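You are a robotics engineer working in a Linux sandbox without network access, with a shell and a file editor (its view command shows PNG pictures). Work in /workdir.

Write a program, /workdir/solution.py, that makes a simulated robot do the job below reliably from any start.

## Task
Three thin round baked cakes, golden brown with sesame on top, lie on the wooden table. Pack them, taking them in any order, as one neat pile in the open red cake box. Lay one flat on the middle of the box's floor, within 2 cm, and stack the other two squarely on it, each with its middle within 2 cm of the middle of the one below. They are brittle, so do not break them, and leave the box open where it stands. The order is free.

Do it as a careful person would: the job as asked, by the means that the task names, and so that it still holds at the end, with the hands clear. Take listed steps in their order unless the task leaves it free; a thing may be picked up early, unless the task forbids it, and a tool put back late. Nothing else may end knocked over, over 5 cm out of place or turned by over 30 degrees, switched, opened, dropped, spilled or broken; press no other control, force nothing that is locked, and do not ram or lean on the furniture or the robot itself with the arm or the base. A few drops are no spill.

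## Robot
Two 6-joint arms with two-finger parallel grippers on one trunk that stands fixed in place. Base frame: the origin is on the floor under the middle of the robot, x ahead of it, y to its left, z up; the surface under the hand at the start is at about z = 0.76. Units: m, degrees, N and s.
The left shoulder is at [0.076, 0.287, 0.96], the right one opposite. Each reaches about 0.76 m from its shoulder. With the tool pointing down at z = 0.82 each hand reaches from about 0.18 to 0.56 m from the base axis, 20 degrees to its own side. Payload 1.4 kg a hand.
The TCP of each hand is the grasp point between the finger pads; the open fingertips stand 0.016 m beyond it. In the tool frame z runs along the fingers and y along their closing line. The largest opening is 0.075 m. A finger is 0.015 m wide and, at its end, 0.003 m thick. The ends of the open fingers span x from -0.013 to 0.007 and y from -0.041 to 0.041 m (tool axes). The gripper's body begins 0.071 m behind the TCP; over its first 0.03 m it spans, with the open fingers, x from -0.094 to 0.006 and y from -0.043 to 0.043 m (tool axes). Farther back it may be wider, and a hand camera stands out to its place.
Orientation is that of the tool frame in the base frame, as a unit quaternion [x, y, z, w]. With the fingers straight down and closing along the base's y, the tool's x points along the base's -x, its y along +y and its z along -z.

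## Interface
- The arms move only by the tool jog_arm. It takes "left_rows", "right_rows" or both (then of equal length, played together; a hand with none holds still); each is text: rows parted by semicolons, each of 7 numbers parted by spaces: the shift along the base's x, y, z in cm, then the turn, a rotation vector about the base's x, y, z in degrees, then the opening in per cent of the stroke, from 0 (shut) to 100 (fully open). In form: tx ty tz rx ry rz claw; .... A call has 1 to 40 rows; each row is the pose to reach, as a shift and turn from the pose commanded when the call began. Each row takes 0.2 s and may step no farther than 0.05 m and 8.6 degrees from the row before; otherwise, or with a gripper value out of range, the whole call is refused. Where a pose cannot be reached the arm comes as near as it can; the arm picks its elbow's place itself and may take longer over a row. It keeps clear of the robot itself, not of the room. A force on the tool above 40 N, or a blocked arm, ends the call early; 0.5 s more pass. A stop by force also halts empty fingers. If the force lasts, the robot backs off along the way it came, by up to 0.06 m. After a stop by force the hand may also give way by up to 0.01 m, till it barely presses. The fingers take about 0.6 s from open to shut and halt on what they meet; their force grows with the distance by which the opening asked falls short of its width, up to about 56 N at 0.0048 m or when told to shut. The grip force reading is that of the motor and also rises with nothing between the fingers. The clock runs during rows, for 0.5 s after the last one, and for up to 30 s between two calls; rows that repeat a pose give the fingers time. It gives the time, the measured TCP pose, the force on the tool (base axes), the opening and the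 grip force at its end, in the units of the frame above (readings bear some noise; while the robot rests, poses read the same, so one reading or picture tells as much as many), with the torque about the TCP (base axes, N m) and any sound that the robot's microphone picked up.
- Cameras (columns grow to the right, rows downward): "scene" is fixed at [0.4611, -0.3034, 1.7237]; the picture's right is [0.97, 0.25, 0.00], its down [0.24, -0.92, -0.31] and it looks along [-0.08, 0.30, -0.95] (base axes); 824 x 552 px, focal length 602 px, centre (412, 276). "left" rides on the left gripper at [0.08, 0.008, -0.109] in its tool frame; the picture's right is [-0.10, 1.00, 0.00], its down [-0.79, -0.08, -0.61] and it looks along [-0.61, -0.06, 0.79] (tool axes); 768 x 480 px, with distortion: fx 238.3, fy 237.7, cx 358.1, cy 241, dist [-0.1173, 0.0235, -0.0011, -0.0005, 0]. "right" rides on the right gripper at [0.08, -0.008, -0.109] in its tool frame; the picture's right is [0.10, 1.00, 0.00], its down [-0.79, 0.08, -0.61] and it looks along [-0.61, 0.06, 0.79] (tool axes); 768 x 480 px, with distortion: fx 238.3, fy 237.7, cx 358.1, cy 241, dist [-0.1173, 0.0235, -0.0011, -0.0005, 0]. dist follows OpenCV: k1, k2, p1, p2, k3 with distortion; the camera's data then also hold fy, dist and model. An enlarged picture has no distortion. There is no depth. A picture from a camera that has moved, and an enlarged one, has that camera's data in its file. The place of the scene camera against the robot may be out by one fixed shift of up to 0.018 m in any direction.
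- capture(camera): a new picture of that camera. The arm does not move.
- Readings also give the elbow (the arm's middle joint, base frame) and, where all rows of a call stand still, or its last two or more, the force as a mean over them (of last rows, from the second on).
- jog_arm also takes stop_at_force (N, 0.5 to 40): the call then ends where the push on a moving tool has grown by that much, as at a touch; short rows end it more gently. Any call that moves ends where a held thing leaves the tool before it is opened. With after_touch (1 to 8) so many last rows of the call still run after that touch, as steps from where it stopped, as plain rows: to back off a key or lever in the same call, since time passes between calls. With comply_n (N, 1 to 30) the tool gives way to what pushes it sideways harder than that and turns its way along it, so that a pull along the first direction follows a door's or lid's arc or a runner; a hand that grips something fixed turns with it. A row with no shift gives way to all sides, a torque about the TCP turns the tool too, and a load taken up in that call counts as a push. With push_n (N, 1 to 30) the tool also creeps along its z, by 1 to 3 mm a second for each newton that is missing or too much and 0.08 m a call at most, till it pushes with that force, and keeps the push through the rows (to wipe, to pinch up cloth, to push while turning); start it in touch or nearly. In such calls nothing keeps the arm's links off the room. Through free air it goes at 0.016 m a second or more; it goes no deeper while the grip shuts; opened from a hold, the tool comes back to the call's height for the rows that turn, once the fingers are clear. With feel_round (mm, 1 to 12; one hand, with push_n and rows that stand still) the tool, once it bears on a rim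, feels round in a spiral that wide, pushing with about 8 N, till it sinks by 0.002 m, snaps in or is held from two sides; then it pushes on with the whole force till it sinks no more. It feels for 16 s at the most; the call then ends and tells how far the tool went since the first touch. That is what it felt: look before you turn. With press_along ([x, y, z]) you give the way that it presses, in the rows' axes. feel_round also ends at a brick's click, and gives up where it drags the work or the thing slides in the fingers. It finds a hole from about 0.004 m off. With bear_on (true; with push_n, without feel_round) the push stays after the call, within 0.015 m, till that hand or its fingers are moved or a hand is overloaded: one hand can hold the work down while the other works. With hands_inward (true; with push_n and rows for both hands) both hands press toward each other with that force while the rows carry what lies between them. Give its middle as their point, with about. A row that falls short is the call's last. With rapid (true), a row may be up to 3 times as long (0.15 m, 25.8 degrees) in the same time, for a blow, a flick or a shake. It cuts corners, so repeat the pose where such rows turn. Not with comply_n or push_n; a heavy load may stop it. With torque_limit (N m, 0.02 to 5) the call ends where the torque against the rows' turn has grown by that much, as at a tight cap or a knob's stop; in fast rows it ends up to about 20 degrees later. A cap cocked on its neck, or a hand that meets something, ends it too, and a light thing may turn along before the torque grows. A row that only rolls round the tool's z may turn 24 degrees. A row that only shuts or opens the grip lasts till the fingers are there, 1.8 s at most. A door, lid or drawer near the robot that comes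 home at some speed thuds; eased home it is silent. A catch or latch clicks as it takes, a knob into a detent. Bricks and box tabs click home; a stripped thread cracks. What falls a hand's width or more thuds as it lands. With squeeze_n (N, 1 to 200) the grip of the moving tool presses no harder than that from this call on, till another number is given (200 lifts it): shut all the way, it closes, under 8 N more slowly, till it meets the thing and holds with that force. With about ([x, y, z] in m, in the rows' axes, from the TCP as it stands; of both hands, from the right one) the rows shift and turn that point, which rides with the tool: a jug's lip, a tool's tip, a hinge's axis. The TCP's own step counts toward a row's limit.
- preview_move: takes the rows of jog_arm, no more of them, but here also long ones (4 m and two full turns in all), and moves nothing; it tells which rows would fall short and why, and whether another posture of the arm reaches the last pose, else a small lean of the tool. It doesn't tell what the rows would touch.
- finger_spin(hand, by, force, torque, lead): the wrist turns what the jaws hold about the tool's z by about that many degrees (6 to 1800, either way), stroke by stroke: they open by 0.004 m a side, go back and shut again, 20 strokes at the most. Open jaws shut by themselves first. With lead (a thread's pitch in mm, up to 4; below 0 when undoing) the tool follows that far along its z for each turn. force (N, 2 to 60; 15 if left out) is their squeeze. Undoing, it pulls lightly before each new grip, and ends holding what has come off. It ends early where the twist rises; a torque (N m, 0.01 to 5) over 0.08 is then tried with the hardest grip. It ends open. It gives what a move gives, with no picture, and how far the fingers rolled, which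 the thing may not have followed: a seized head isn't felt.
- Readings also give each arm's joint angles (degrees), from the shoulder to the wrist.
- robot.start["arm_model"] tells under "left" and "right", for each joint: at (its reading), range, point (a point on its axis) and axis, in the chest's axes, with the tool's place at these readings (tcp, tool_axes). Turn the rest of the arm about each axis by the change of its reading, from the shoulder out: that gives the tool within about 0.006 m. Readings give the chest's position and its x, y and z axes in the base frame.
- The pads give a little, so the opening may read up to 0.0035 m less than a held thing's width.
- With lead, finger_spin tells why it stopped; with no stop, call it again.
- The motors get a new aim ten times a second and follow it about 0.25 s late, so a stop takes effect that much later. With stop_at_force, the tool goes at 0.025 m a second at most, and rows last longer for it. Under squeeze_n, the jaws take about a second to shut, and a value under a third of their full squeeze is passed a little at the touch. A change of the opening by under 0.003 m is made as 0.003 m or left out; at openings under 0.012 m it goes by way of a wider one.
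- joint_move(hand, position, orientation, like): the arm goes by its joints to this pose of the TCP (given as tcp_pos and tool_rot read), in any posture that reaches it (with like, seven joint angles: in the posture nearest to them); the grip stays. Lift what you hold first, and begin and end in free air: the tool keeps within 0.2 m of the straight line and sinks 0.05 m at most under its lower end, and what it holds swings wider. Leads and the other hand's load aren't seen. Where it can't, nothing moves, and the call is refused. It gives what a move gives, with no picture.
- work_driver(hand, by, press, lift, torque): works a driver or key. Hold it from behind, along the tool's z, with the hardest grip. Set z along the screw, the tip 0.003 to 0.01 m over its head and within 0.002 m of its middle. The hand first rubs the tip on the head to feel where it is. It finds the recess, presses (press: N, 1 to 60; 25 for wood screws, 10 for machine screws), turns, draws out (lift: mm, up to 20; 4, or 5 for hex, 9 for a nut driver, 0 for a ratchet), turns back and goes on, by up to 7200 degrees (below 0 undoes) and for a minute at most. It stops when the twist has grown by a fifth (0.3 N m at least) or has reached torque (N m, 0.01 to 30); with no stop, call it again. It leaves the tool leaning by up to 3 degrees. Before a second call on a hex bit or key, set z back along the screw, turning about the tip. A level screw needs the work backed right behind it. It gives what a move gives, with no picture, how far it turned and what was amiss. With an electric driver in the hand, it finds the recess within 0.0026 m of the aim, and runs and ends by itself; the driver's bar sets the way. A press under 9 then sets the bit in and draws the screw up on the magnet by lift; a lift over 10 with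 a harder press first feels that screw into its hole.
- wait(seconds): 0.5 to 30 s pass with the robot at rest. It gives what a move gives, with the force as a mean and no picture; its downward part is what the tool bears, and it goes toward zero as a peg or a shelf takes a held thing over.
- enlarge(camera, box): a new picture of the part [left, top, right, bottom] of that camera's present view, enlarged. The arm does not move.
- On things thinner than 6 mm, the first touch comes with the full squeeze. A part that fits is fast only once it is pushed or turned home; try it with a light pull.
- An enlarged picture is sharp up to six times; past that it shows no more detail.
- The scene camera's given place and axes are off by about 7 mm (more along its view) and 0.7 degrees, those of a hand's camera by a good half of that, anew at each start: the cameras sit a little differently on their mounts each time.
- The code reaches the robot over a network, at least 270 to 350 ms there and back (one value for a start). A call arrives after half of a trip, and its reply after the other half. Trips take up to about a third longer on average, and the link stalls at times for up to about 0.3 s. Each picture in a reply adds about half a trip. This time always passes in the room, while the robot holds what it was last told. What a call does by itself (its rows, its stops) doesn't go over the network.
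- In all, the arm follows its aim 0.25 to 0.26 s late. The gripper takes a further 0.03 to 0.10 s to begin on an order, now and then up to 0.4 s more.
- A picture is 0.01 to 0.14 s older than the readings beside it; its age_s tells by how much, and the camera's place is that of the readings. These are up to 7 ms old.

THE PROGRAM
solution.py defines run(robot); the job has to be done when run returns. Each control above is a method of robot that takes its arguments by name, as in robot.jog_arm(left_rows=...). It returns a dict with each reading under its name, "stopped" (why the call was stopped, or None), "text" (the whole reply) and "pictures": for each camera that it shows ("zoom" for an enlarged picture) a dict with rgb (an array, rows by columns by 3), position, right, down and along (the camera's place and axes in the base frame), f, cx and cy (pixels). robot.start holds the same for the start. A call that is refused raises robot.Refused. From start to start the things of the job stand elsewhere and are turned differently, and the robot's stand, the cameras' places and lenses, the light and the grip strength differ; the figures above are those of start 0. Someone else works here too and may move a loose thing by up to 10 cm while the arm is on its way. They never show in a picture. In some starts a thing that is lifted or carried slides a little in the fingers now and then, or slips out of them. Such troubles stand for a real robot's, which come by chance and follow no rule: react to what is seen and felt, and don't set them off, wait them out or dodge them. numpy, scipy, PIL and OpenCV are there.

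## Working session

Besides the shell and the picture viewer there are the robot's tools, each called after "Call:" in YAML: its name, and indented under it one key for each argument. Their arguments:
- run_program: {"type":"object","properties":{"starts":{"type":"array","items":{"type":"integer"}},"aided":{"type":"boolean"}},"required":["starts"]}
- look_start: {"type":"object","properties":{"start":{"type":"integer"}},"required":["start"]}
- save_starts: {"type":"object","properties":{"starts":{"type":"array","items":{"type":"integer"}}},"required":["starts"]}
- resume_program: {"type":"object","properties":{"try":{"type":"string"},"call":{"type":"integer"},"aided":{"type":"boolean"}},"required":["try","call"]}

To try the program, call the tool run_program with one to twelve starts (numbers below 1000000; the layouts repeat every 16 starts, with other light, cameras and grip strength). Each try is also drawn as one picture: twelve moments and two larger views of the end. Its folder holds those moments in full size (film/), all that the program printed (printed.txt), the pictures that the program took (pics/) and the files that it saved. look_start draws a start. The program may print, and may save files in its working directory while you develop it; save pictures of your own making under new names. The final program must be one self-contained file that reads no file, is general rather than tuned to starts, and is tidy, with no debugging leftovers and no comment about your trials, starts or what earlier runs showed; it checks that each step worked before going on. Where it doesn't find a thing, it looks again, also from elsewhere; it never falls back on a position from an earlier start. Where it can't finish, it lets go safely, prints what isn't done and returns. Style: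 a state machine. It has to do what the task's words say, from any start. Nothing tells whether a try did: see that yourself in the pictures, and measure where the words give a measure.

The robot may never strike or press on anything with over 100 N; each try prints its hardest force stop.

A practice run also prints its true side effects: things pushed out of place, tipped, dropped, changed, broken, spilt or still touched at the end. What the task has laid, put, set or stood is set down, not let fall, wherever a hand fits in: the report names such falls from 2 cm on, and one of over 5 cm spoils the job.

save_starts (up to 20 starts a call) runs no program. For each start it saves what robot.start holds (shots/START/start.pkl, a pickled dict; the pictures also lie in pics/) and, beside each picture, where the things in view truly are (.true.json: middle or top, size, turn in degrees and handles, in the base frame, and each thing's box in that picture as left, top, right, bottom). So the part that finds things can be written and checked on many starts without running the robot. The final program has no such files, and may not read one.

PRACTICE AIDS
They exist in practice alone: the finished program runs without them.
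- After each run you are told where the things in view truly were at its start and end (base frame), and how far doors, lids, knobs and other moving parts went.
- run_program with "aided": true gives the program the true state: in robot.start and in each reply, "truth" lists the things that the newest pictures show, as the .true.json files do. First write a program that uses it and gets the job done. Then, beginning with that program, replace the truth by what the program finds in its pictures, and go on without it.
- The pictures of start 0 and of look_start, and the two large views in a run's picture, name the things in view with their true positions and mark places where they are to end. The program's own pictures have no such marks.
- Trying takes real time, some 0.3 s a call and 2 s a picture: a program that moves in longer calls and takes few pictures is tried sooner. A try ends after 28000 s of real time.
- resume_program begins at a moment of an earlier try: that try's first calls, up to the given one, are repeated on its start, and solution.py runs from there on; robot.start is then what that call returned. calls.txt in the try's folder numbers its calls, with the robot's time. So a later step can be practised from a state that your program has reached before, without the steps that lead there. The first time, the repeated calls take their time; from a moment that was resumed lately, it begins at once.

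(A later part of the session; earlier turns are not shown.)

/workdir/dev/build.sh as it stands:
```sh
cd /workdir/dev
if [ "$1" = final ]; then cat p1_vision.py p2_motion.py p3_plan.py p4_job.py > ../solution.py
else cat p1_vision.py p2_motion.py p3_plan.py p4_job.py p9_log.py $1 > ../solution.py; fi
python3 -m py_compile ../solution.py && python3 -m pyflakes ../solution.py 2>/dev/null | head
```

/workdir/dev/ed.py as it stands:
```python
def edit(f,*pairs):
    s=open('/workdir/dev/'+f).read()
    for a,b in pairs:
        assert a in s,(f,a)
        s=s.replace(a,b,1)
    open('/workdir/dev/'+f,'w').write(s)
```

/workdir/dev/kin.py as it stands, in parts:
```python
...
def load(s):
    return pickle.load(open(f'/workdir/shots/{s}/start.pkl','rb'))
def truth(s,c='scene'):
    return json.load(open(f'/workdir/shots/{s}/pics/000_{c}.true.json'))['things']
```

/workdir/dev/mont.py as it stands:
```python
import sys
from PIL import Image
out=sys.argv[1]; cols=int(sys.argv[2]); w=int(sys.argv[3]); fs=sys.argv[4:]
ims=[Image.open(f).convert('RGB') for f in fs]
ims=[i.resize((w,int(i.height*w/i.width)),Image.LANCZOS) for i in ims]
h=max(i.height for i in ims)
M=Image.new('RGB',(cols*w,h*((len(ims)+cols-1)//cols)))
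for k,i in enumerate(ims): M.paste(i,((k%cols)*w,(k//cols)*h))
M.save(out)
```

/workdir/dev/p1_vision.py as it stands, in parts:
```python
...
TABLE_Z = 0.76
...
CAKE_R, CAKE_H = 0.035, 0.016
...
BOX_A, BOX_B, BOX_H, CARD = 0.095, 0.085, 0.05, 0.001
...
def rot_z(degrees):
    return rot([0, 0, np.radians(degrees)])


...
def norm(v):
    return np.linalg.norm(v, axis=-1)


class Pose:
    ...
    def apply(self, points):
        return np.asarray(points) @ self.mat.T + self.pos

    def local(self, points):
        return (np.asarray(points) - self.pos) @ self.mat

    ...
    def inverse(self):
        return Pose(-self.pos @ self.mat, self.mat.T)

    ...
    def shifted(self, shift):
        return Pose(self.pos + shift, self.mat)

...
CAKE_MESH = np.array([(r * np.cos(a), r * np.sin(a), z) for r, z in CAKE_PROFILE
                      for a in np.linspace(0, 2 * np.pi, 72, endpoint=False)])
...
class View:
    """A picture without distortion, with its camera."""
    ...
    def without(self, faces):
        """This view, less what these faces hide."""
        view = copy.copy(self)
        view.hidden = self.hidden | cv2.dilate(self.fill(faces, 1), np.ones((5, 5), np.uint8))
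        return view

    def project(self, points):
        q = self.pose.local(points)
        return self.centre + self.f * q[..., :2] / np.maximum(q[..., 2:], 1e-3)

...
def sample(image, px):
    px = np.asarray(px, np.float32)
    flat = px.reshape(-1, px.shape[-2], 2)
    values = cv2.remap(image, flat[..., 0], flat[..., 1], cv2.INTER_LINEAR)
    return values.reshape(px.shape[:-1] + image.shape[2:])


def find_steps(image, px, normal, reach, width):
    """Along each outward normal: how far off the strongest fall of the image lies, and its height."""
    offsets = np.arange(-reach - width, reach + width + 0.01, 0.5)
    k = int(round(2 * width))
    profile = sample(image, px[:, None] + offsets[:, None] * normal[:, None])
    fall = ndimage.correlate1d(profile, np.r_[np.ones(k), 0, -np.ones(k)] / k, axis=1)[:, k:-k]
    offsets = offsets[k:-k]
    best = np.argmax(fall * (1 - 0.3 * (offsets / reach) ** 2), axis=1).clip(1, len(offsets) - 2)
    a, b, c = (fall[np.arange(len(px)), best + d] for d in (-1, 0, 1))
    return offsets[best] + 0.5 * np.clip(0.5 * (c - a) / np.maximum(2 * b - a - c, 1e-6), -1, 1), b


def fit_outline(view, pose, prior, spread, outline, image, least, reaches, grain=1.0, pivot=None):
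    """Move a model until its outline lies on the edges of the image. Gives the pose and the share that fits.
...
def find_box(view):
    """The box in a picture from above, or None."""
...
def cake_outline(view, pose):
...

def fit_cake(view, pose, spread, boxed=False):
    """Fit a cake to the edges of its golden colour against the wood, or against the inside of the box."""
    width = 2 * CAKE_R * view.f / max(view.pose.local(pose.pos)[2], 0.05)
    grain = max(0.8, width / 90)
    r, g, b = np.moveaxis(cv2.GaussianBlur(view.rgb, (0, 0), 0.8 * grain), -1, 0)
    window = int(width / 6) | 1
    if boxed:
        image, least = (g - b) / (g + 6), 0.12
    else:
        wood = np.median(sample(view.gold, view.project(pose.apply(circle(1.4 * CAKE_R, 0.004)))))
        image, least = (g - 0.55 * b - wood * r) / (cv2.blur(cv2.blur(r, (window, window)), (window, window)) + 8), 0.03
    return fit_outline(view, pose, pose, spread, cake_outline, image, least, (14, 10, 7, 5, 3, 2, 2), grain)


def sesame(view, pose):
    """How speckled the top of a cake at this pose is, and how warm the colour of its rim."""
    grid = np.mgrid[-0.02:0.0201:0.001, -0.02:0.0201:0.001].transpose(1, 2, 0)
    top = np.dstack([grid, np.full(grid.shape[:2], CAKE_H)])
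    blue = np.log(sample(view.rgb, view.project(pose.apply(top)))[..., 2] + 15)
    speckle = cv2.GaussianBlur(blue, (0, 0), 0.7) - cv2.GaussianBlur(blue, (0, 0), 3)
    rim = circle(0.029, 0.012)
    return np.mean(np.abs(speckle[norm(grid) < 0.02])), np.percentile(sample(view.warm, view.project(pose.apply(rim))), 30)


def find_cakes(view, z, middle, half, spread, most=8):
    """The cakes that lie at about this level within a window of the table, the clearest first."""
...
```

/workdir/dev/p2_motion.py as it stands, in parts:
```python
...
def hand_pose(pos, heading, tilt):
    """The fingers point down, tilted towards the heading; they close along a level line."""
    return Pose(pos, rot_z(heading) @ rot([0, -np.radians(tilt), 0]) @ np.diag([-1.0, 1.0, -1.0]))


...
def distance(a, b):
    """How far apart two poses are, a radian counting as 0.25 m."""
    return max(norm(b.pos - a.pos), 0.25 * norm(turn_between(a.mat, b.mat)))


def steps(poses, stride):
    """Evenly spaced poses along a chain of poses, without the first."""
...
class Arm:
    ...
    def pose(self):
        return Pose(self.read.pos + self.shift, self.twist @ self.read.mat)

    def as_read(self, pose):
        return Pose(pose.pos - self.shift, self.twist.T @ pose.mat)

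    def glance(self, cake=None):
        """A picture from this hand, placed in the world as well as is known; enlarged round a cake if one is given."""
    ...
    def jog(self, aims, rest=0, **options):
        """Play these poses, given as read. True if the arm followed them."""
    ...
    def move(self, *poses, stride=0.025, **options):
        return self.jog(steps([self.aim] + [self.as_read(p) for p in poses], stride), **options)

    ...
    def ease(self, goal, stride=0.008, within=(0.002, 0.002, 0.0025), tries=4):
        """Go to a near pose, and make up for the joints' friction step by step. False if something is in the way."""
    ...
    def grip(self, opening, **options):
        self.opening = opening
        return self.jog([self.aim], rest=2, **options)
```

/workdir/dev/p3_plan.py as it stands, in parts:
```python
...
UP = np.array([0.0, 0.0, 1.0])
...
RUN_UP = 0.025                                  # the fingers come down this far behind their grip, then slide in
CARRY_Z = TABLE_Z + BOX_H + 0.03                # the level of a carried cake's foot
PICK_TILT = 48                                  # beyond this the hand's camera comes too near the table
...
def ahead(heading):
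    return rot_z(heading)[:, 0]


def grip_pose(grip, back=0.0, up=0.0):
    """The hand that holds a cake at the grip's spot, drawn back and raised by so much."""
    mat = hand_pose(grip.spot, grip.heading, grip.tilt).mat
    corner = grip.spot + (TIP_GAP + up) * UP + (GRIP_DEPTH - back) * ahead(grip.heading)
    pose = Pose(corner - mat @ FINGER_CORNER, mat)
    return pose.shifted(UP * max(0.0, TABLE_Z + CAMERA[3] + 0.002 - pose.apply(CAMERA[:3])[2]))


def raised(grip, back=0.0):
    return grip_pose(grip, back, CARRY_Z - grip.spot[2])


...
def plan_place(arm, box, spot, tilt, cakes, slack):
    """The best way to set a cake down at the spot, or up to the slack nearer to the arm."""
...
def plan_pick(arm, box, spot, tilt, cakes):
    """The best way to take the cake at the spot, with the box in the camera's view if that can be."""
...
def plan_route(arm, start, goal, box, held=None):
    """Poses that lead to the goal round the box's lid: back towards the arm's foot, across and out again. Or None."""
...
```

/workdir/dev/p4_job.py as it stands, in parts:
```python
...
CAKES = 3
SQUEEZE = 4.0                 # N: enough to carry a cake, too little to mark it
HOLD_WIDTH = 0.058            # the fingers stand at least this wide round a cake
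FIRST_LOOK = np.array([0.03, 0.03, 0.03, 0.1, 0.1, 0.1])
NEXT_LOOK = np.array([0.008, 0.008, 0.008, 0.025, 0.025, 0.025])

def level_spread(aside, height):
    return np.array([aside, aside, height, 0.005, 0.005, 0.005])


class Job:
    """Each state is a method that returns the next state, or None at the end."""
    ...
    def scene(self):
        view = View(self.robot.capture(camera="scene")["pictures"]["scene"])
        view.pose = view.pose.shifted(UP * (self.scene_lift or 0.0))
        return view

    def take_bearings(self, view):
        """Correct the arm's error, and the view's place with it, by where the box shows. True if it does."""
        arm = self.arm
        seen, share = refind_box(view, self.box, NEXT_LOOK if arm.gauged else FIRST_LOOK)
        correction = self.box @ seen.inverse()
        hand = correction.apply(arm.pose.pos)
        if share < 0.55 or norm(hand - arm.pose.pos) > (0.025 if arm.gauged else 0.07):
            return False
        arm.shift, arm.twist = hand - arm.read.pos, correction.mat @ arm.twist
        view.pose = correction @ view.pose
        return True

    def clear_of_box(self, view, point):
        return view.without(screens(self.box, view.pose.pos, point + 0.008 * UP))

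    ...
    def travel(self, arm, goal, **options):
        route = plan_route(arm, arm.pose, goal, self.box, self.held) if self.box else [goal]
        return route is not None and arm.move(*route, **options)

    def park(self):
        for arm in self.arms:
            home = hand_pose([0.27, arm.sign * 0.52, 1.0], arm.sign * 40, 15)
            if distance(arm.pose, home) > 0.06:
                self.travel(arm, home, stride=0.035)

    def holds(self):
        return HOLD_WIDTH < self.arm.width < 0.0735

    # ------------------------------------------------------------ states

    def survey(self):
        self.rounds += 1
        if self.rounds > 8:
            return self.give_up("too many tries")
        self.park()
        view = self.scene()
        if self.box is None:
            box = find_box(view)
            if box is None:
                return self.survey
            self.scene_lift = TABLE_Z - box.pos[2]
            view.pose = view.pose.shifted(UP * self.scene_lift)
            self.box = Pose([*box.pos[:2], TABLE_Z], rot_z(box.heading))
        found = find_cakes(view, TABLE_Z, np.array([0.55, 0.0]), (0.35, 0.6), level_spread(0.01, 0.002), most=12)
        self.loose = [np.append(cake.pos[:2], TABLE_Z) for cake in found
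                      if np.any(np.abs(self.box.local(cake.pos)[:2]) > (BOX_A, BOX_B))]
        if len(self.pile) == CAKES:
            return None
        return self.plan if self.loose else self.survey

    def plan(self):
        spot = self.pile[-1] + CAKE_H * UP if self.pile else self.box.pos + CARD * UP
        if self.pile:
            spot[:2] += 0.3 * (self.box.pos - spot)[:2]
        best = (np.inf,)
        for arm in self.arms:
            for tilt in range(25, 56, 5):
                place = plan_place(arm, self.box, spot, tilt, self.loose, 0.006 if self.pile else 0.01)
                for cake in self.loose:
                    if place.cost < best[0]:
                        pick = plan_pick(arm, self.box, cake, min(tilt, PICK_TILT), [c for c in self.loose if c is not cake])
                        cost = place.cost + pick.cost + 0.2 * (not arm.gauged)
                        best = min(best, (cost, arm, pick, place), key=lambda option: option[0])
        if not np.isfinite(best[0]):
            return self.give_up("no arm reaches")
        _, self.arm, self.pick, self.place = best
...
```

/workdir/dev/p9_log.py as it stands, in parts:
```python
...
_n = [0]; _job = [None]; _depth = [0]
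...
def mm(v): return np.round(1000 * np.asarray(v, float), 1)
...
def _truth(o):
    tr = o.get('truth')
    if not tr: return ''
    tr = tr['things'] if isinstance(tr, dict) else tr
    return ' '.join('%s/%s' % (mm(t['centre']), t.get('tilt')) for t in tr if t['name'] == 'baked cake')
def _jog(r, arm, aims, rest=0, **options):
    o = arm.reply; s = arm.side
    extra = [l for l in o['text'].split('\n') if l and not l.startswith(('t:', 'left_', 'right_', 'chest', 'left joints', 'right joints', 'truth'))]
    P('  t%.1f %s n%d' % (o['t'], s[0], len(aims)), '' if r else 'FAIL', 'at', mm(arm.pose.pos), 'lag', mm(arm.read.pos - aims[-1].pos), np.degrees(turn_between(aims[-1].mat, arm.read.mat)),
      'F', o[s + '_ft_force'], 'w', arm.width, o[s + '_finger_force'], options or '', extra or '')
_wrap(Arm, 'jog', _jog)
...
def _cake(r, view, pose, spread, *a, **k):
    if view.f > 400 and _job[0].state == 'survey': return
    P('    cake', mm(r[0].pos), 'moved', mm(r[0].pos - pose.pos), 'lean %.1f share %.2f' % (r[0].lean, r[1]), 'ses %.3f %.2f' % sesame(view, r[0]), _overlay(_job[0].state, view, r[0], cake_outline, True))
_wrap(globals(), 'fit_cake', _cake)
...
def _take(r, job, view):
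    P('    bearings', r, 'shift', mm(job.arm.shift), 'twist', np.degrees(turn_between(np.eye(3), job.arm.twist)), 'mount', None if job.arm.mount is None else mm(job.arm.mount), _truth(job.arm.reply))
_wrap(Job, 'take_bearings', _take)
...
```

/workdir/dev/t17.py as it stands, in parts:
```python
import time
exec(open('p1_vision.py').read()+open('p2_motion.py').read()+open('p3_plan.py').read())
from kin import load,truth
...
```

```bash
cd /workdir/dev; cp p1_vision.py old_p1.py; python3 - <<'E'
from ed import edit
s=open('p1_vision.py').read()
i=s.index('def fit_cake'); j=s.index('def sesame')
s=s[:i]+'''def fit_cake(view, pose, spread):
    """Fit a cake near this pose to the edges in the picture. Gives its pose and the share of its outline that fits."""
    width = 2 * CAKE_R * view.f / max(view.pose.local(pose.pos)[2], 0.05)
    grain = max(0.7, width / 140)
    r, g, b = np.moveaxis(cv2.GaussianBlur(view.rgb, (0, 0), grain), -1, 0)
    image = np.dstack([np.log(g + 12) / 0.4, (g - 0.55 * b) / (r + 1) / 0.08, (g - b) / (g + 6) / 0.3])
    points, normal = cake_outline(view, pose)
    if len(points) < 40:
        return pose, 0.0
    offsets = np.mgrid[-2.4:2.41:0.2, -2.4:2.41:0.2, -2.4:2.41:0.4].reshape(3, -1).T
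    offsets = offsets[norm(offsets) < 2.5]
    px = view.project(pose.apply(points) + (offsets * spread[:3])[:, None])
    step = norm(sample(image, px - 1.5 * grain * normal) - sample(image, px + 1.5 * grain * normal))
    offset = offsets[np.argmax(np.minimum(step, 1).mean(1) - 0.015 * norm(offsets) ** 2)]
    start = pose.shifted(offset * spread[:3])
    return fit_outline(view, start, pose, spread, cake_outline, image, 0.4, (4, 3, 2, 2), grain)


'''+s[j:]
open('p1_vision.py','w').write(s)
edit('p1_vision.py',('''[:, k:-k]
    offsets''','''[:, k:-k]
    fall = norm(fall) if image.ndim == 3 else fall
    offsets'''),
('''how far off the strongest fall of the image lies, and its height."""''','''how far off the image's strongest fall or change of colour lies, and its size."""'''))
E
cat > t6.py <<'E'
from kin import load,truth
import p1_vision as V
from p1_vision import *
import time,pickle,os
log=[]; f0=V.fit_cake
def f(view,pose,spread):
    p,sh=f0(view,pose,spread); log.append((p,sh,*sesame(view,p))); return p,sh
V.fit_cake=f
boxes=pickle.load(open('boxes.pkl','rb')) if os.path.exists('boxes.pkl') else {}
T=[];Fp=[];E=[]
for s in range(56):
    d=load(s); v=View(d['pictures']['scene'])
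    if s not in boxes: b=find_box(v); boxes[s]=(b.pos,b.mat)
    b=Pose(*boxes[s]); tr=truth(s); th=[t for t in tr if t['name']=='cake box' and 'top' in t][0]
    t1=time.time(); log.clear()
    cs=find_cakes(v,b.pos[2],np.array([0.55,0]),(0.35,0.6),np.array([.005,.005,.002,.01,.01,.01]),most=12)
    off=b.pos[:2]-th['top'][:2]
    tc=np.array([t['centre'][:2] for t in tr if t['name']=='baked cake'])
    er=[np.round(1000*norm(tc+off-c.pos[:2]).min()).item() for c in cs]; E+=er
    for p,*r in log: (T if norm(tc+off-p.pos[:2]).min()<0.015 else Fp).append([s]+r)
pickle.dump(boxes,open('boxes.pkl','wb'))
T=np.array(T);Fp=np.array(Fp); np.set_printoptions(precision=3,suppress=True)
print(len(E),np.percentile(E,[50,90,99,100]))
print(len(T),np.percentile(T[:,1:],[0,3,10,50,100],axis=0)); print(np.percentile(Fp[:,1:],[0,50,90,99,100],axis=0))
print(Fp[np.argsort(-Fp[:,1])[:6]]); print(T[np.argsort(T[:,1])[:4]]); print(time.time()-t1)
E
python3 t6.py
```

```text
155 [2. 5. 7. 7.]
168 [[ 0.45   0.042 -0.008]
 [ 0.55   0.075  0.164]
 [ 0.709  0.09   0.417]
 [ 0.908  0.122  0.515]
 [ 1.     0.176  0.615]]
[[ 0.     0.002 -0.081]
 [ 0.242  0.015  0.179]
 [ 0.362  0.084  0.566]
 [ 0.5    0.14   0.606]
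 [ 0.574  0.162  0.627]]
[[49.     0.574  0.162  0.   ]
 [47.     0.573  0.055  0.161]
 [31.     0.528  0.019  0.118]
 [41.     0.517  0.119  0.152]
 [32.     0.517  0.08   0.232]
 [42.     0.5    0.03   0.089]]
[[33.     0.45   0.066  0.164]
 [ 8.     0.483  0.114  0.088]
 [48.     0.508  0.138 -0.008]
 [49.     0.508  0.167  0.271]]
0.6746866703033447
```

```bash
cd /workdir/dev; python3 - <<'E'
from ed import edit
s=open('p4_job.py').read()
i=s.index('    def holds')
s=s[:i]+'''    def holds(self):
        return self.arm.width > HOLD_WIDTH and self.arm.squeeze > 1.5

    # ------------------------------------------------------------ states

    def survey(self):
        self.rounds += 1
        if self.rounds > 14:
            return self.give_up("too many tries")
        self.park()
        view = self.scene()
        if self.box is None:
            box = find_box(view)
            if box is None:
                return self.survey
            self.scene_lift = TABLE_Z - box.pos[2]
            view.pose = view.pose.shifted(UP * self.scene_lift)
            self.box = Pose([*box.pos[:2], TABLE_Z], rot_z(box.heading))
        found = find_cakes(view, TABLE_Z, np.array([0.55, 0.0]), (0.35, 0.6), level_spread(0.005, 0.002), most=12)
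        self.loose = [np.append(cake.pos[:2], TABLE_Z) for cake in found
                      if np.any(np.abs(self.box.local(cake.pos)[:2]) > (BOX_A, BOX_B))]
        if len(self.pile) == CAKES:
            return None
        return self.plan if self.loose else self.give_up("no cake")

    def plan(self):
        spot = self.pile[-1] + CAKE_H * UP if self.pile else self.box.pos + CARD * UP
        if self.pile:
            spot[:2] += 0.3 * (self.box.pos - spot)[:2]
        options = []
        for arm, tilt in itertools.product(self.arms, range(25, 56, 5)):
            place = plan_place(arm, self.box, spot, tilt, self.loose, 0.006 if self.pile else 0.01)
            for cake in self.loose if np.isfinite(place.cost) else []:
                pick = plan_pick(arm, self.box, cake, min(tilt, PICK_TILT), [c for c in self.loose if c is not cake])
                options.append((place.cost + pick.cost + 0.2 * (not arm.gauged), arm, pick, place))
        for cost, arm, pick, place in sorted(options, key=lambda option: option[0])[:12]:
            held = grip_pose(pick).inverse() @ Pose(pick.spot)
            if np.isfinite(cost) and plan_route(arm, raised(pick), raised(place), self.box, held):
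                self.arm, self.pick, self.place = arm, pick, place
                return self.approach if arm.gauged else self.gauge
        self.arm = next((arm for arm in self.arms if not arm.gauged), None)
        return self.gauge if self.arm else self.give_up("no arm reaches")

    def gauge(self):
        arm = self.arm
        bearing = arm.bearing(self.box.pos)
        self.park(but=arm)
        self.travel(arm, hand_pose(self.box.pos - 0.2 * ahead(bearing) + 0.17 * UP, bearing, 40), stride=0.035)
        arm.gauged = self.take_bearings(arm.glance()) and arm.mount is not None
        arm.error_at_box = arm.shift, arm.twist
        return self.plan if arm.gauged else self.survey

    def approach(self):
        arm = self.arm
        self.park(but=arm)
        if not self.travel(arm, raised(self.pick, RUN_UP), stride=0.03):
            return self.survey
        self.take_bearings(arm.glance())
        return self.straddle if self.sight_cake(level_spread(0.007, 0.004)) else self.survey

    def sight_cake(self, spread):
        """Measure the cake to be taken against the hand."""
        arm, spot = self.arm, self.pick.spot
        view = self.clear_of_box(arm.glance(spot), spot)
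        cake, share = fit_cake(view, Pose(spot), spread)
        if share < 0.6:
            return False
        arm.shift = arm.shift + (spot[2] - cake.pos[2]) * UP
        self.pick = self.pick._replace(spot=np.append(cake.pos[:2], spot[2]))
        return True

    def straddle(self):
        arm = self.arm
        arm.move(grip_pose(self.pick, RUN_UP, 0.028), stride=0.015, rest=2)
        for back, up in [(RUN_UP, 0.008), (0.0, 0.005)]:
            if not self.sight_cake(level_spread(0.004, 0.002)) or not arm.ease(grip_pose(self.pick, back, up)):
                return self.withdraw
        if not self.sight_cake(level_spread(0.003, 0.002)):
            return self.withdraw
        arm.ease(grip_pose(self.pick), within=(0.003, 0.003, 0.002), tries=2)
        return self.grasp

    def grasp(self):
        arm = self.arm
        arm.grip(0, squeeze_n=SQUEEZE)
        if not self.holds() or not 0.065 < arm.width < 0.073:
            return self.withdraw
        self.held = Pose(arm.pose.local(self.pick.spot) * (1, 0, 1), arm.pose.mat.T)
        arm.move(raised(self.pick), stride=0.01)
        return self.carry if self.holds() else self.withdraw

    def carry(self):
        arm = self.arm
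        route = plan_route(arm, raised(self.pick), raised(self.place), self.box, self.held)
        if route is None:
            self.place = self.pick
            return self.lower
        aims = [arm.as_read(pose) for pose in route[:-1]]
        arm.shift, arm.twist = arm.error_at_box
        arm.jog(steps([arm.aim] + aims + [arm.as_read(route[-1])], 0.02), rest=1)
        return self.align if self.holds() else self.withdraw

    def align(self):
        arm = self.arm
        expected = arm.pose @ self.held
        cake, share = fit_cake(arm.glance(expected.pos), expected, np.array([0.004, 0.004, 0.004, 0.1, 0.1, 0.01]))
        if share > 0.6:
            self.held = arm.pose.inverse() @ cake
        for _ in range(3):
            self.take_bearings(arm.glance().without([(arm.pose @ self.held).apply(CAKE_MESH)]))
            miss = arm.miss(self.release_pose()) * (1, 1, 0, 1, 1, 1)
            if norm(miss[:3]) < 0.007 and norm(miss[3:]) < 0.04:
                break
            arm.step(miss, 0.01)
            if not self.holds():
                return self.withdraw
        arm.error_at_box = arm.shift, arm.twist
        return self.lower

    def release_pose(self):
        pose = grip_pose(self.place)
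        miss = self.place.spot - pose.apply(self.held.pos)
        return pose.shifted([miss[0], miss[1], max(miss[2], -0.003)])

    def lower(self):
        arm = self.arm
        goal = self.release_pose()
        for height, stride in [(0.024, 0.01), (0.01, 0.006), (-0.003, 0.003)]:
            miss = arm.miss(goal.shifted(height * UP))
            if miss[2] < -0.002:
                arm.step(miss, stride)
            if not self.holds():
                return self.withdraw
        return self.release

    def release(self):
        arm = self.arm
        self.laid = np.append(arm.pose.apply(self.held.pos)[:2], self.place.spot[2])
        arm.grip(100)
        self.held = None
        arm.step(np.r_[0.045 * UP, 0, 0, 0], 0.008)
        arm.move(raised(self.place).shifted(0.03 * UP), stride=0.015)
        return self.inspect

    def inspect(self):
        self.take_bearings(self.arm.glance())
        view = self.clear_of_box(self.arm.glance(self.laid), self.laid)
        cake, share = fit_cake(view, Pose(self.laid), level_spread(0.006, 0.002))
        self.pile.append(np.append(cake.pos[:2], self.laid[2]))
        return self.survey

    def withdraw(self):
        arm = self.arm
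        arm.grip(100)
        self.held = None
        arm.move(arm.pose.shifted(max(0.0, CARRY_Z + 0.02 - arm.pose.pos[2]) * UP), stride=0.012)
        return self.survey

    def give_up(self, reason):
        print(f"Not done: {reason}; {len(self.pile)} of {CAKES} cakes lie in the pile.")


def run(robot):
    Job(robot).run()
'''
open('p4_job.py','w').write(s)
edit('p4_job.py',('''    def park(self):''','''    def park(self, but=None):'''),('''            if distance(arm.pose, home) > 0.06:''','''            if arm is not but and distance(arm.pose, home) > 0.06:'''),
('NEXT_LOOK = np.array([0.008, 0.008, 0.008,','NEXT_LOOK = np.array([0.015, 0.015, 0.008,'),('(0.025 if arm.gauged','(0.035 if arm.gauged'),('HOLD_WIDTH = 0.058','HOLD_WIDTH = 0.052'))
edit('p9_log.py',('''    if view.f > 400 and _job[0].state == 'survey': return
''','''    if _job[0].state == 'survey': return
    pickle.dump(dict(state=_job[0].state, rgb=cv2.imencode('.png', view.rgb.astype(np.uint8))[1], hidden=cv2.imencode('.png', view.hidden)[1], cam=(view.pose.pos, view.pose.mat), f=view.f, centre=view.centre,
                     prior=(pose.pos, pose.mat), spread=spread, fit=(r[0].pos, r[0].mat, r[1])), open('c%03d.pkl' % (_n[0] + 1), 'wb'))
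'''),
("""'w', arm.width, o[s + '_finger_force'], options or '', extra or '')""","""'w', arm.width, o[s + '_finger_force'], _near(arm), options or '', [e[:90] for e in extra if not e.startswith('stops so')] or '')"""),
('''def _jog(''','''_off = [None]
def _near(arm):
    tr = arm.reply.get('truth'); job = _job[0]
    if not tr or job.box is None: return ''
    tr = tr['things'] if isinstance(tr, dict) else tr
    for t in tr:
        if t['name'] == 'cake box' and 'top' in t: _off[0] = job.box @ Pose([*t['top'][:2], TABLE_Z], rot_z(t['yaw'])).inverse()
    cs = [(_off[0].apply(t['centre']) - (0, 0, 0.008), t['tilt']) for t in tr if t['name'] == 'baked cake']
    if not cs or _off[0] is None: return ''
    c, tilt = min(cs, key=lambda c: norm(c[0] - arm.pose.pos))
    return 'true %s/%s' % (mm(c).round().astype(int), tilt) if norm(c - arm.pose.pos) < 0.15 else ''
def _jog('''),
(", _truth(job.arm.reply))",")"))
E
sh build.sh
cat > sumlog.py <<'E'
import sys,re,glob
for run in sorted(glob.glob('/workdir/runs/%s_start*'%sys.argv[1]),key=lambda r:int(r.split('start')[1])):
    L=open(run+'/log.txt').read().split('\n'); out=[]
    for l in L:
        if l.startswith('=='): out.append(l[3:7])
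        elif 'FAIL' in l: out.append('!FAIL(%s %s)'%(l.split()[0],'left' if 'left the tool' in l else 'force' if 'force' in l else ''))
        elif 'cpu' in l: out.append('['+l.split()[2][0]+re.findall(r'tilt (\d+)',l)[-1]+']')
        elif 'share' in l:
            sh=float(re.search(r'share ([\d.]+)',l).group(1))
            if sh<0.7: out.append('(%s %.2f %s)'%(l.split()[0],sh,l.split()[-1][:4]))
    s=' '.join(out)
    s=re.sub(r'appr stra gras carr alig lowe rele insp surv','OK',s); s=s.replace('plan ','')
    print(run.split('_')[-1],s)
E
```

```text
(no output)
```

Call:
run_program:
  starts: [0,1,3,4,5,6,7,14]
  aided: true

```text
start 0: the program ran to its end; ended at 232 s after 128 calls; force stops 0; side effects: none; picture: runs/013_start0/film.png
truly, at the start (base frame, m): baked cake middle [0.354, 0.189, 0.768], turned -10.0 degrees; cake box top [0.581, 0.028, 0.761], turned -149.0 degrees; baked cake middle [0.357, 0.083, 0.768], turned -22.0 degrees; baked cake middle [0.359, -0.318, 0.768], turned -102.0 degrees; cake box lid middle [0.631, -0.056, 0.903], turned to 98.1 degrees (shut 0.0, open 105.0); cake box middle [0.581, 0.028, 0.785], turned -149.0 degrees
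truly, at the end (base frame, m): baked cake middle [0.585, 0.028, 0.77], turned -8.0 degrees; cake box top [0.581, 0.028, 0.761], turned -149.0 degrees; baked cake middle [0.593, 0.028, 0.786], turned -14.0 degrees; baked cake middle [0.592, 0.029, 0.801], turned -85.0 degrees; dough log middle [0.664, 0.61, 0.775]
truly, parts that move: cake box lid turns from 0 (shut) to 105 (open) degrees: 98.1 at the start, 98.1 to 98.1 on the way, 98.1 at the end

start 1: the program ran to its end; ended at 71 s after 33 calls; force stops 0; side effects: none; picture: runs/013_start1/film.png
truly, at the start (base frame, m): baked cake middle [0.336, 0.113, 0.768], turned -162.0 degrees; cake box top [0.624, -0.047, 0.761], turned 148.0 degrees; baked cake middle [0.327, -0.03, 0.768], turned 143.0 degrees; baked cake middle [0.43, -0.221, 0.768], turned -10.0 degrees; cake box lid middle [0.572, -0.131, 0.903], turned to 98.1 degrees (shut 0.0, open 105.0); cake box middle [0.624, -0.047, 0.785], turned 148.0 degrees
truly, at the end (base frame, m): baked cake middle [0.336, 0.113, 0.768], turned -162.0 degrees; cake box top [0.624, -0.047, 0.761], turned 148.0 degrees; baked cake middle [0.326, -0.026, 0.768], turned 142.0 degrees; baked cake middle [0.43, -0.221, 0.768], turned -10.0 degrees; dough log middle [0.613, 0.56, 0.775]; dough log middle [0.607, 0.631, 0.776]
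truly, parts that move: cake box lid turns from 0 (shut) to 105 (open) degrees: 98.1 at the start, 98.1 to 98.1 on the way, 98.1 at the end
Not done: too many tries; 0 of 3 cakes lie in the pile.

start 3: the program ran to its end; ended at 156 s after 84 calls; force stops 0; side effects: none; picture: runs/013_start3/film.png
truly, at the start (base frame, m): baked cake middle [0.305, 0.194, 0.768], turned -58.0 degrees; cake box top [0.664, 0.058, 0.761], turned -54.0 degrees; baked cake middle [0.354, 0.075, 0.768], turned 156.0 degrees; baked cake middle [0.334, -0.199, 0.768], turned -150.0 degrees; cake box middle [0.664, 0.058, 0.785], turned -54.0 degrees; cake box lid middle [0.743, 0.115, 0.903], turned to 98.1 degrees (shut 0.0, open 105.0)
truly, at the end (base frame, m): baked cake middle [0.668, 0.054, 0.77], turned 153.0 degrees; cake box top [0.664, 0.058, 0.761], turned -54.0 degrees; baked cake middle [0.666, 0.056, 0.786], turned -14.0 degrees; baked cake middle [0.667, 0.058, 0.801], turned -111.0 degrees; dough tray middle [0.632, 0.564, 0.776], turned 6.0 degrees; dough log middle [0.614, 0.66, 0.775]; plastic sheet middle [0.658, 0.509, 0.779], its own corners [[0.443, 0.698, 0.804], [0.494, 0.275, 0.766], [0.854, 0.299, 0.801], [0.816, 0.755, 0.798]], 93% lying open; raw cake middle [0.599, -0.694, 0.777]
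truly, parts that move: cake box lid turns from 0 (shut) to 105 (open) degrees: 98.1 at the start, 98.1 to 98.1 on the way, 98.1 at the end

start 4: the program ran to its end; ended at 192 s after 106 calls; force stops 0; side effects: none; picture: runs/013_start4/film.png
truly, at the start (base frame, m): baked cake middle [0.475, 0.197, 0.768], turned -98.0 degrees; cake box top [0.674, 0.002, 0.761], turned -141.0 degrees; baked cake middle [0.434, -0.069, 0.768], turned 168.0 degrees; baked cake middle [0.367, -0.255, 0.768], turned -178.0 degrees
truly, at the end (base frame, m): baked cake middle [0.676, 0.001, 0.77], turned 173.0 degrees; cake box top [0.674, 0.002, 0.761], turned -141.0 degrees; baked cake middle [0.676, -0.002, 0.786], turned -113.0 degrees; baked cake middle [0.677, -0.002, 0.801], turned 169.0 degrees
truly, parts that move: cake box lid turns from 0 (shut) to 105 (open) degrees: 98.1 at the start, 98.1 to 98.1 on the way, 98.1 at the end

start 5: the program ran to its end; ended at 161 s after 85 calls; force stops 0; side effects: none; picture: runs/013_start5/film.png
truly, at the start (base frame, m): baked cake middle [0.368, 0.161, 0.768], turned 95.0 degrees; cake box top [0.59, -0.018, 0.761], turned -44.0 degrees; baked cake middle [0.383, 0.036, 0.768], turned 46.0 degrees; baked cake middle [0.429, -0.27, 0.768], turned 68.0 degrees; cake box middle [0.59, -0.018, 0.785], turned -44.0 degrees; cake box lid middle [0.658, 0.052, 0.903], turned to 98.1 degrees (shut 0.0, open 105.0)
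truly, at the end (base frame, m): baked cake middle [0.591, -0.018, 0.77], turned 86.0 degrees; cake box top [0.59, -0.018, 0.761], turned -44.0 degrees; baked cake middle [0.595, -0.016, 0.786], turned 33.0 degrees; baked cake middle [0.598, -0.022, 0.801], turned 85.0 degrees; dough log middle [0.664, 0.61, 0.775]
truly, parts that move: cake box lid turns from 0 (shut) to 105 (open) degrees: 98.1 at the start, 98.1 to 98.1 on the way, 98.1 at the end

start 6: the program ran to its end; ended at 162 s after 87 calls; force stops 0; side effects: none; picture: runs/013_start6/film.png
truly, at the start (base frame, m): baked cake middle [0.376, 0.104, 0.768], turned 130.0 degrees; cake box top [0.657, -0.033, 0.761], turned 149.0 degrees; baked cake middle [0.344, -0.097, 0.768], turned -26.0 degrees; baked cake middle [0.342, -0.228, 0.768], turned 96.0 degrees; cake box lid middle [0.606, -0.117, 0.903], turned to 98.1 degrees (shut 0.0, open 105.0); cake box middle [0.657, -0.033, 0.785], turned 149.0 degrees
truly, at the end (base frame, m): baked cake middle [0.656, -0.032, 0.77], turned 134.0 degrees; cake box top [0.657, -0.033, 0.761], turned 149.0 degrees; baked cake middle [0.655, -0.034, 0.786], turned -9.0 degrees; baked cake middle [0.655, -0.035, 0.801], turned 104.0 degrees
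truly, parts that move: cake box lid turns from 0 (shut) to 105 (open) degrees: 98.1 at the start, 98.1 to 98.1 on the way, 98.1 at the end

start 7: the program ran to its end; ended at 159 s after 84 calls; force stops 0; side effects: none; picture: runs/013_start7/film.png
truly, at the start (base frame, m): baked cake middle [0.354, 0.097, 0.768], turned -91.0 degrees; cake box top [0.707, 0.018, 0.761], turned 173.0 degrees; baked cake middle [0.328, -0.035, 0.768], turned -9.0 degrees; baked cake middle [0.374, -0.135, 0.768], turned 131.0 degrees; cake box lid middle [0.696, -0.08, 0.903], turned to 98.1 degrees (shut 0.0, open 105.0)
truly, at the end (base frame, m): baked cake middle [0.702, 0.026, 0.77], turned -69.0 degrees; cake box top [0.707, 0.018, 0.761], turned 173.0 degrees; baked cake middle [0.701, 0.026, 0.786], turned 19.0 degrees; baked cake middle [0.701, 0.026, 0.801], turned 130.0 degrees
truly, parts that move: cake box lid turns from 0 (shut) to 105 (open) degrees: 98.1 at the start, 98.1 to 98.1 on the way, 98.1 at the end

start 14: the program ran to its end; ended at 187 s after 91 calls; force stops 0; side effects: none; picture: runs/013_start14/film.png
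truly, at the start (base frame, m): baked cake middle [0.334, 0.16, 0.768], turned -28.0 degrees; cake box top [0.536, 0.009, 0.761], turned 146.0 degrees; baked cake middle [0.336, -0.057, 0.768], turned 114.0 degrees; baked cake middle [0.389, -0.212, 0.768], turned -169.0 degrees; cake box lid middle [0.481, -0.072, 0.903], turned to 98.1 degrees (shut 0.0, open 105.0); cake box middle [0.536, 0.009, 0.785], turned 146.0 degrees
truly, at the end (base frame, m): baked cake middle [0.536, 0.009, 0.77], turned -23.0 degrees; cake box top [0.536, 0.009, 0.761], turned 146.0 degrees; baked cake middle [0.536, 0.007, 0.786], turned -149.0 degrees; baked cake middle [0.336, -0.057, 0.768], turned 114.0 degrees
truly, parts that move: cake box lid turns from 0 (shut) to 105 (open) degrees: 98.1 at the start, 98.1 to 98.1 on the way, 98.1 at the end
Not done: too many tries; 2 of 3 cakes lie in the pile.
```

```bash
cd /workdir/runs; python3 ../dev/sumlog.py 013; echo; awk '/== straddle/{f=1} f' 013_start1/log.txt | head -26 | cut -c1-250; grep -B1 -A1 FAIL 013_start{0,4,14}/log.txt | cut -c1-260 | head -30
```

```text
start0 surv [l35] gaug [l30] OK [l35] appr stra (cake 0.57 o016) with surv [l30] appr stra (cake 0.69 o019) (cake 0.66 o020) gras carr alig lowe rele insp surv [r40] gaug [r40] appr stra gras !FAIL(t176.6 left) with surv [r45] OK
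start1 surv [l55] gaug [l45] appr stra gras !FAIL(t32.7 left) with surv [l45] appr surv [l45] appr surv [l45] appr surv [l45] appr surv [l45] appr surv [l45] appr surv [l45] appr surv [l45] appr surv [l45] appr surv [l45] appr surv [l45] appr surv [l45] appr surv [l45] appr surv
start3 surv [l40] gaug [l45] OK [l45] OK [l45] OK
start4 surv [r50] gaug [r55] OK [l50] gaug [l55] appr (cake 0.59 o013) surv [r55] appr stra gras !FAIL(t90.1 left) with surv [l55] appr (cake 0.61 o020) stra gras carr alig lowe rele insp (cake 0.53 o027) surv [r55] OK
start5 surv [r35] gaug [r35] OK [r35] OK [l40] gaug [l40] appr stra (cake 0.67 o025) gras carr alig lowe rele insp surv
start6 surv [l55] gaug [l50] OK [l50] appr stra (cake 0.68 o013) (cake 0.62 o015) gras carr alig lowe rele insp (box 0.68 o019) surv [l50] appr stra (cake 0.69 o023) (cake 0.68 o025) gras carr alig lowe rele insp (cake 0.64 o030) surv
start7 surv gaug [l55] appr stra (cake 0.65 o005) gras carr alig lowe rele insp surv [l55] appr stra (cake 0.62 o015) gras carr alig lowe rele insp surv [l55] OK
start14 surv [l25] gaug [l25] OK [l40] OK [l50] appr stra (cake 0.62 o022) (cake 0.53 o023) with surv [l50] appr (cake 0.69 o025) stra (cake 0.60 o026) (cake 0.53 o027) with surv [l50] appr surv [l50] appr surv [l50] appr surv [l50] appr surv [l50] appr surv [l50] appr surv [l50] appr surv [l50] appr surv [l50] appr surv [l50] appr surv

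== straddle
  t20.1 l n4  at [335.2 -21.6 810.1] lag [ 0.7 -1.6  3.9] [ 0.  -0.7  0.1] F [-0.9, 0.0, 3.2] w 0.075 0.0 true [348 -43 760]/0  
    cake [354.  -43.5 759.2] moved [ 1.5 -0.3 -0.8] lean 0.2 share 0.88 ses 0.200 0.48 o004_straddle.jpg
  t22.6 l n4  at [335.9 -19.8 785.7] lag [ 0.8 -1.2  3.4] [ 0.2 -0.4  0.3] F [-1.9, -0.6, 3.2] w 0.075 0.0 true [348 -43 760]/0  
    cake [355.9 -45.6 759.8] moved [ 1.9 -2.1 -0.2] lean 0.2 share 0.79 ses 0.166 0.34 o005_straddle.jpg
  t25.2 l n4  at [353.  -40.8 782.8] lag [0.7 0.2 3.1] [-0.1 -0.5  0. ] F [-2.7, 2.8, 1.2] w 0.075 0.0 true [348 -43 760]/0  
    cake [356.3 -45.7 760.1] moved [ 0.5 -0.   0.1] lean 0.1 share 0.72 ses 0.141 0.40 o006_straddle.jpg
  t27.1 l n1  at [352.4 -41.1 777.2] lag [-0.4  1.4  2. ] [-0.1 -0.2 -0. ] F [-1.4, 2.6, 1.7] w 0.075 0.0 true [348 -43 760]/0  
== grasp
  t29.6 l n1  at [352.7 -42.  777.2] lag [-0.1  0.5  2. ] [-0.  -0.2 -0.1] F [-1.2, 1.5, 1.9] w 0.0678 6.2 true [350 -42 760]/0 {'squeeze_n': 4.0} 
  t32.7 l n9 FAIL at [353.1 -40.  851.8] lag [-0.5  2.2 -6.5] [0.4 0.4 0.1] F [0.0, -0.2, 1.7] w 0.0518 0.0 true [347 -39 760]/0  ['stopped in row 9 (left hand): the held thing left the tool; the commanded pose is now the ']
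   held [ 8.5  0.  15.8]
== withdraw
  t34.3 l n1  at [352.8 -40.3 851.9] lag [-0.3 -0.3  0.1] [ 0.  -0.  -0.1] F [0.5, -0.9, 0.5] w 0.0748 0.1 true [347 -39 760]/0  
  t35.3 l n1  at [351.2 -37.1 853.1] lag [-1.6  3.2 -6.9] [0.8 0.6 0. ] F [-0.1, 0.4, -5.0] w 0.0748 0.0 true [347 -39 760]/0  
== survey
  t39.7 l n18  at [ 271.   517.1 1000.8] lag [ 1.  -2.9  0.8] [ 0.2 -0.2 -0.4] F [-3.4, -5.5, -4.7] w 0.0748 0.1   
   box (array([645.2, -58.6, 760. ]), 148) loose [array([ 450.7, -232. ,  760. ]), array([356.2, 102.1, 760. ]), array([346. , -36.9, 760. ])] pile []
== plan
   cpu 1.0 left 0.00 [346.  -36.9 760. ] hd -52 tilt 45 | 0.22 [645.2 -58.6 761. ] hd -33 tilt 45 |
== approach
== survey
   box (array([645.2, -58.6, 760. ]), 148) loose [array([ 450.7, -232. ,  760. ]), array([346. , -36.9, 760. ]), array([356.1, 102.2, 760. ])] pile []
== plan
   cpu 1.1 left 0.00 [346.  -36.9 760. ] hd -52 tilt 45 | 0.22 [645.2 -58.6 761. ] hd -33 tilt 45 |
== approach
013_start0/log.txt-  t173.2 r n1  at [ 353.8 -343.5  779.1] lag [ 0.9 -0.2  1.8] [ 0.1 -0.2 -0.2] F [0.7, 1.3, 1.2] w 0.0672 7.1 true [ 359 -339  760]/0 {'squeeze_n': 4.0} 
013_start0/log.txt:  t176.6 r n9 FAIL at [ 349.9 -342.8  854.8] lag [-2.2  0.5 -3.9] [-0.2  0.3  0.1] F [-2.3, 0.2, -0.8] w 0.051 0.1 true [ 352 -339  760]/0  ['stopped in row 9 (right hand): the held thing left the tool; the commanded pose is now the']
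013_start0/log.txt-   held [11.4  0.  15.4]
--
013_start4/log.txt-  t87.3 r n1  at [ 341.  -259.6  778.1] lag [-1.8  0.7  1. ] [0.1 0.1 0. ] F [-2.2, -1.1, 1.5] w 0.0672 6.6 true [ 355 -250  760]/0 {'squeeze_n': 4.0} 
013_start4/log.txt:  t90.1 r n9 FAIL at [ 337.3 -260.1  823.9] lag [ -2.6  -0.2 -34. ] [-0.   0.8 -0.1] F [0.0, -0.3, 0.4] w 0.0448 0.0 true [ 349 -249  760]/0  ['stopped in row 6 (right hand): the held thing left the tool; the commanded pose is now the']
013_start4/log.txt-   held [10.6  0.  15.2]
```

```bash
cd /workdir/runs; python3 ../dev/mont.py ../pics/a.png 4 320 013_start0/o016* 013_start0/o019* 013_start0/o020* 013_start4/o013* 013_start4/o027* 013_start6/o015* 013_start6/o030* 013_start7/o015* 013_start14/o022* 013_start14/o023* 013_start14/o026* 013_start14/o027* 013_start1/o004* 013_start1/o006* 013_start0/o007* 013_start5/o025*; grep bearings 013_start1/log.txt | tail -1; grep bearings 013_start14/log.txt | tail -1; tail -12 013_start14/log.txt | cut -c1-200 | head -6
```

```text
    bearings True shift [ 29.   -3.5 -12.4] twist [ 4.2  0.4 -1. ] mount [ 2.8 -1.  -1.6]
    bearings True shift [-14.7   7.2  -7.2] twist [ 1.3  0.4 -1.4] mount [ 5.1 -1.1 -2.2]
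== survey
   box (array([519.4,   8.5, 760. ]), 145) loose [array([319.8, -55.8, 760. ])] pile [array([518.9,   8.9, 761. ]), array([517.8,   8.2, 777. ])]
== plan
   cpu 1.1 left 0.36 [319.8 -55.8 760. ] hd -41 tilt 48 | 0.25 [518.3   8.3 793. ] hd -32 tilt 50 |
== approach
== survey
```

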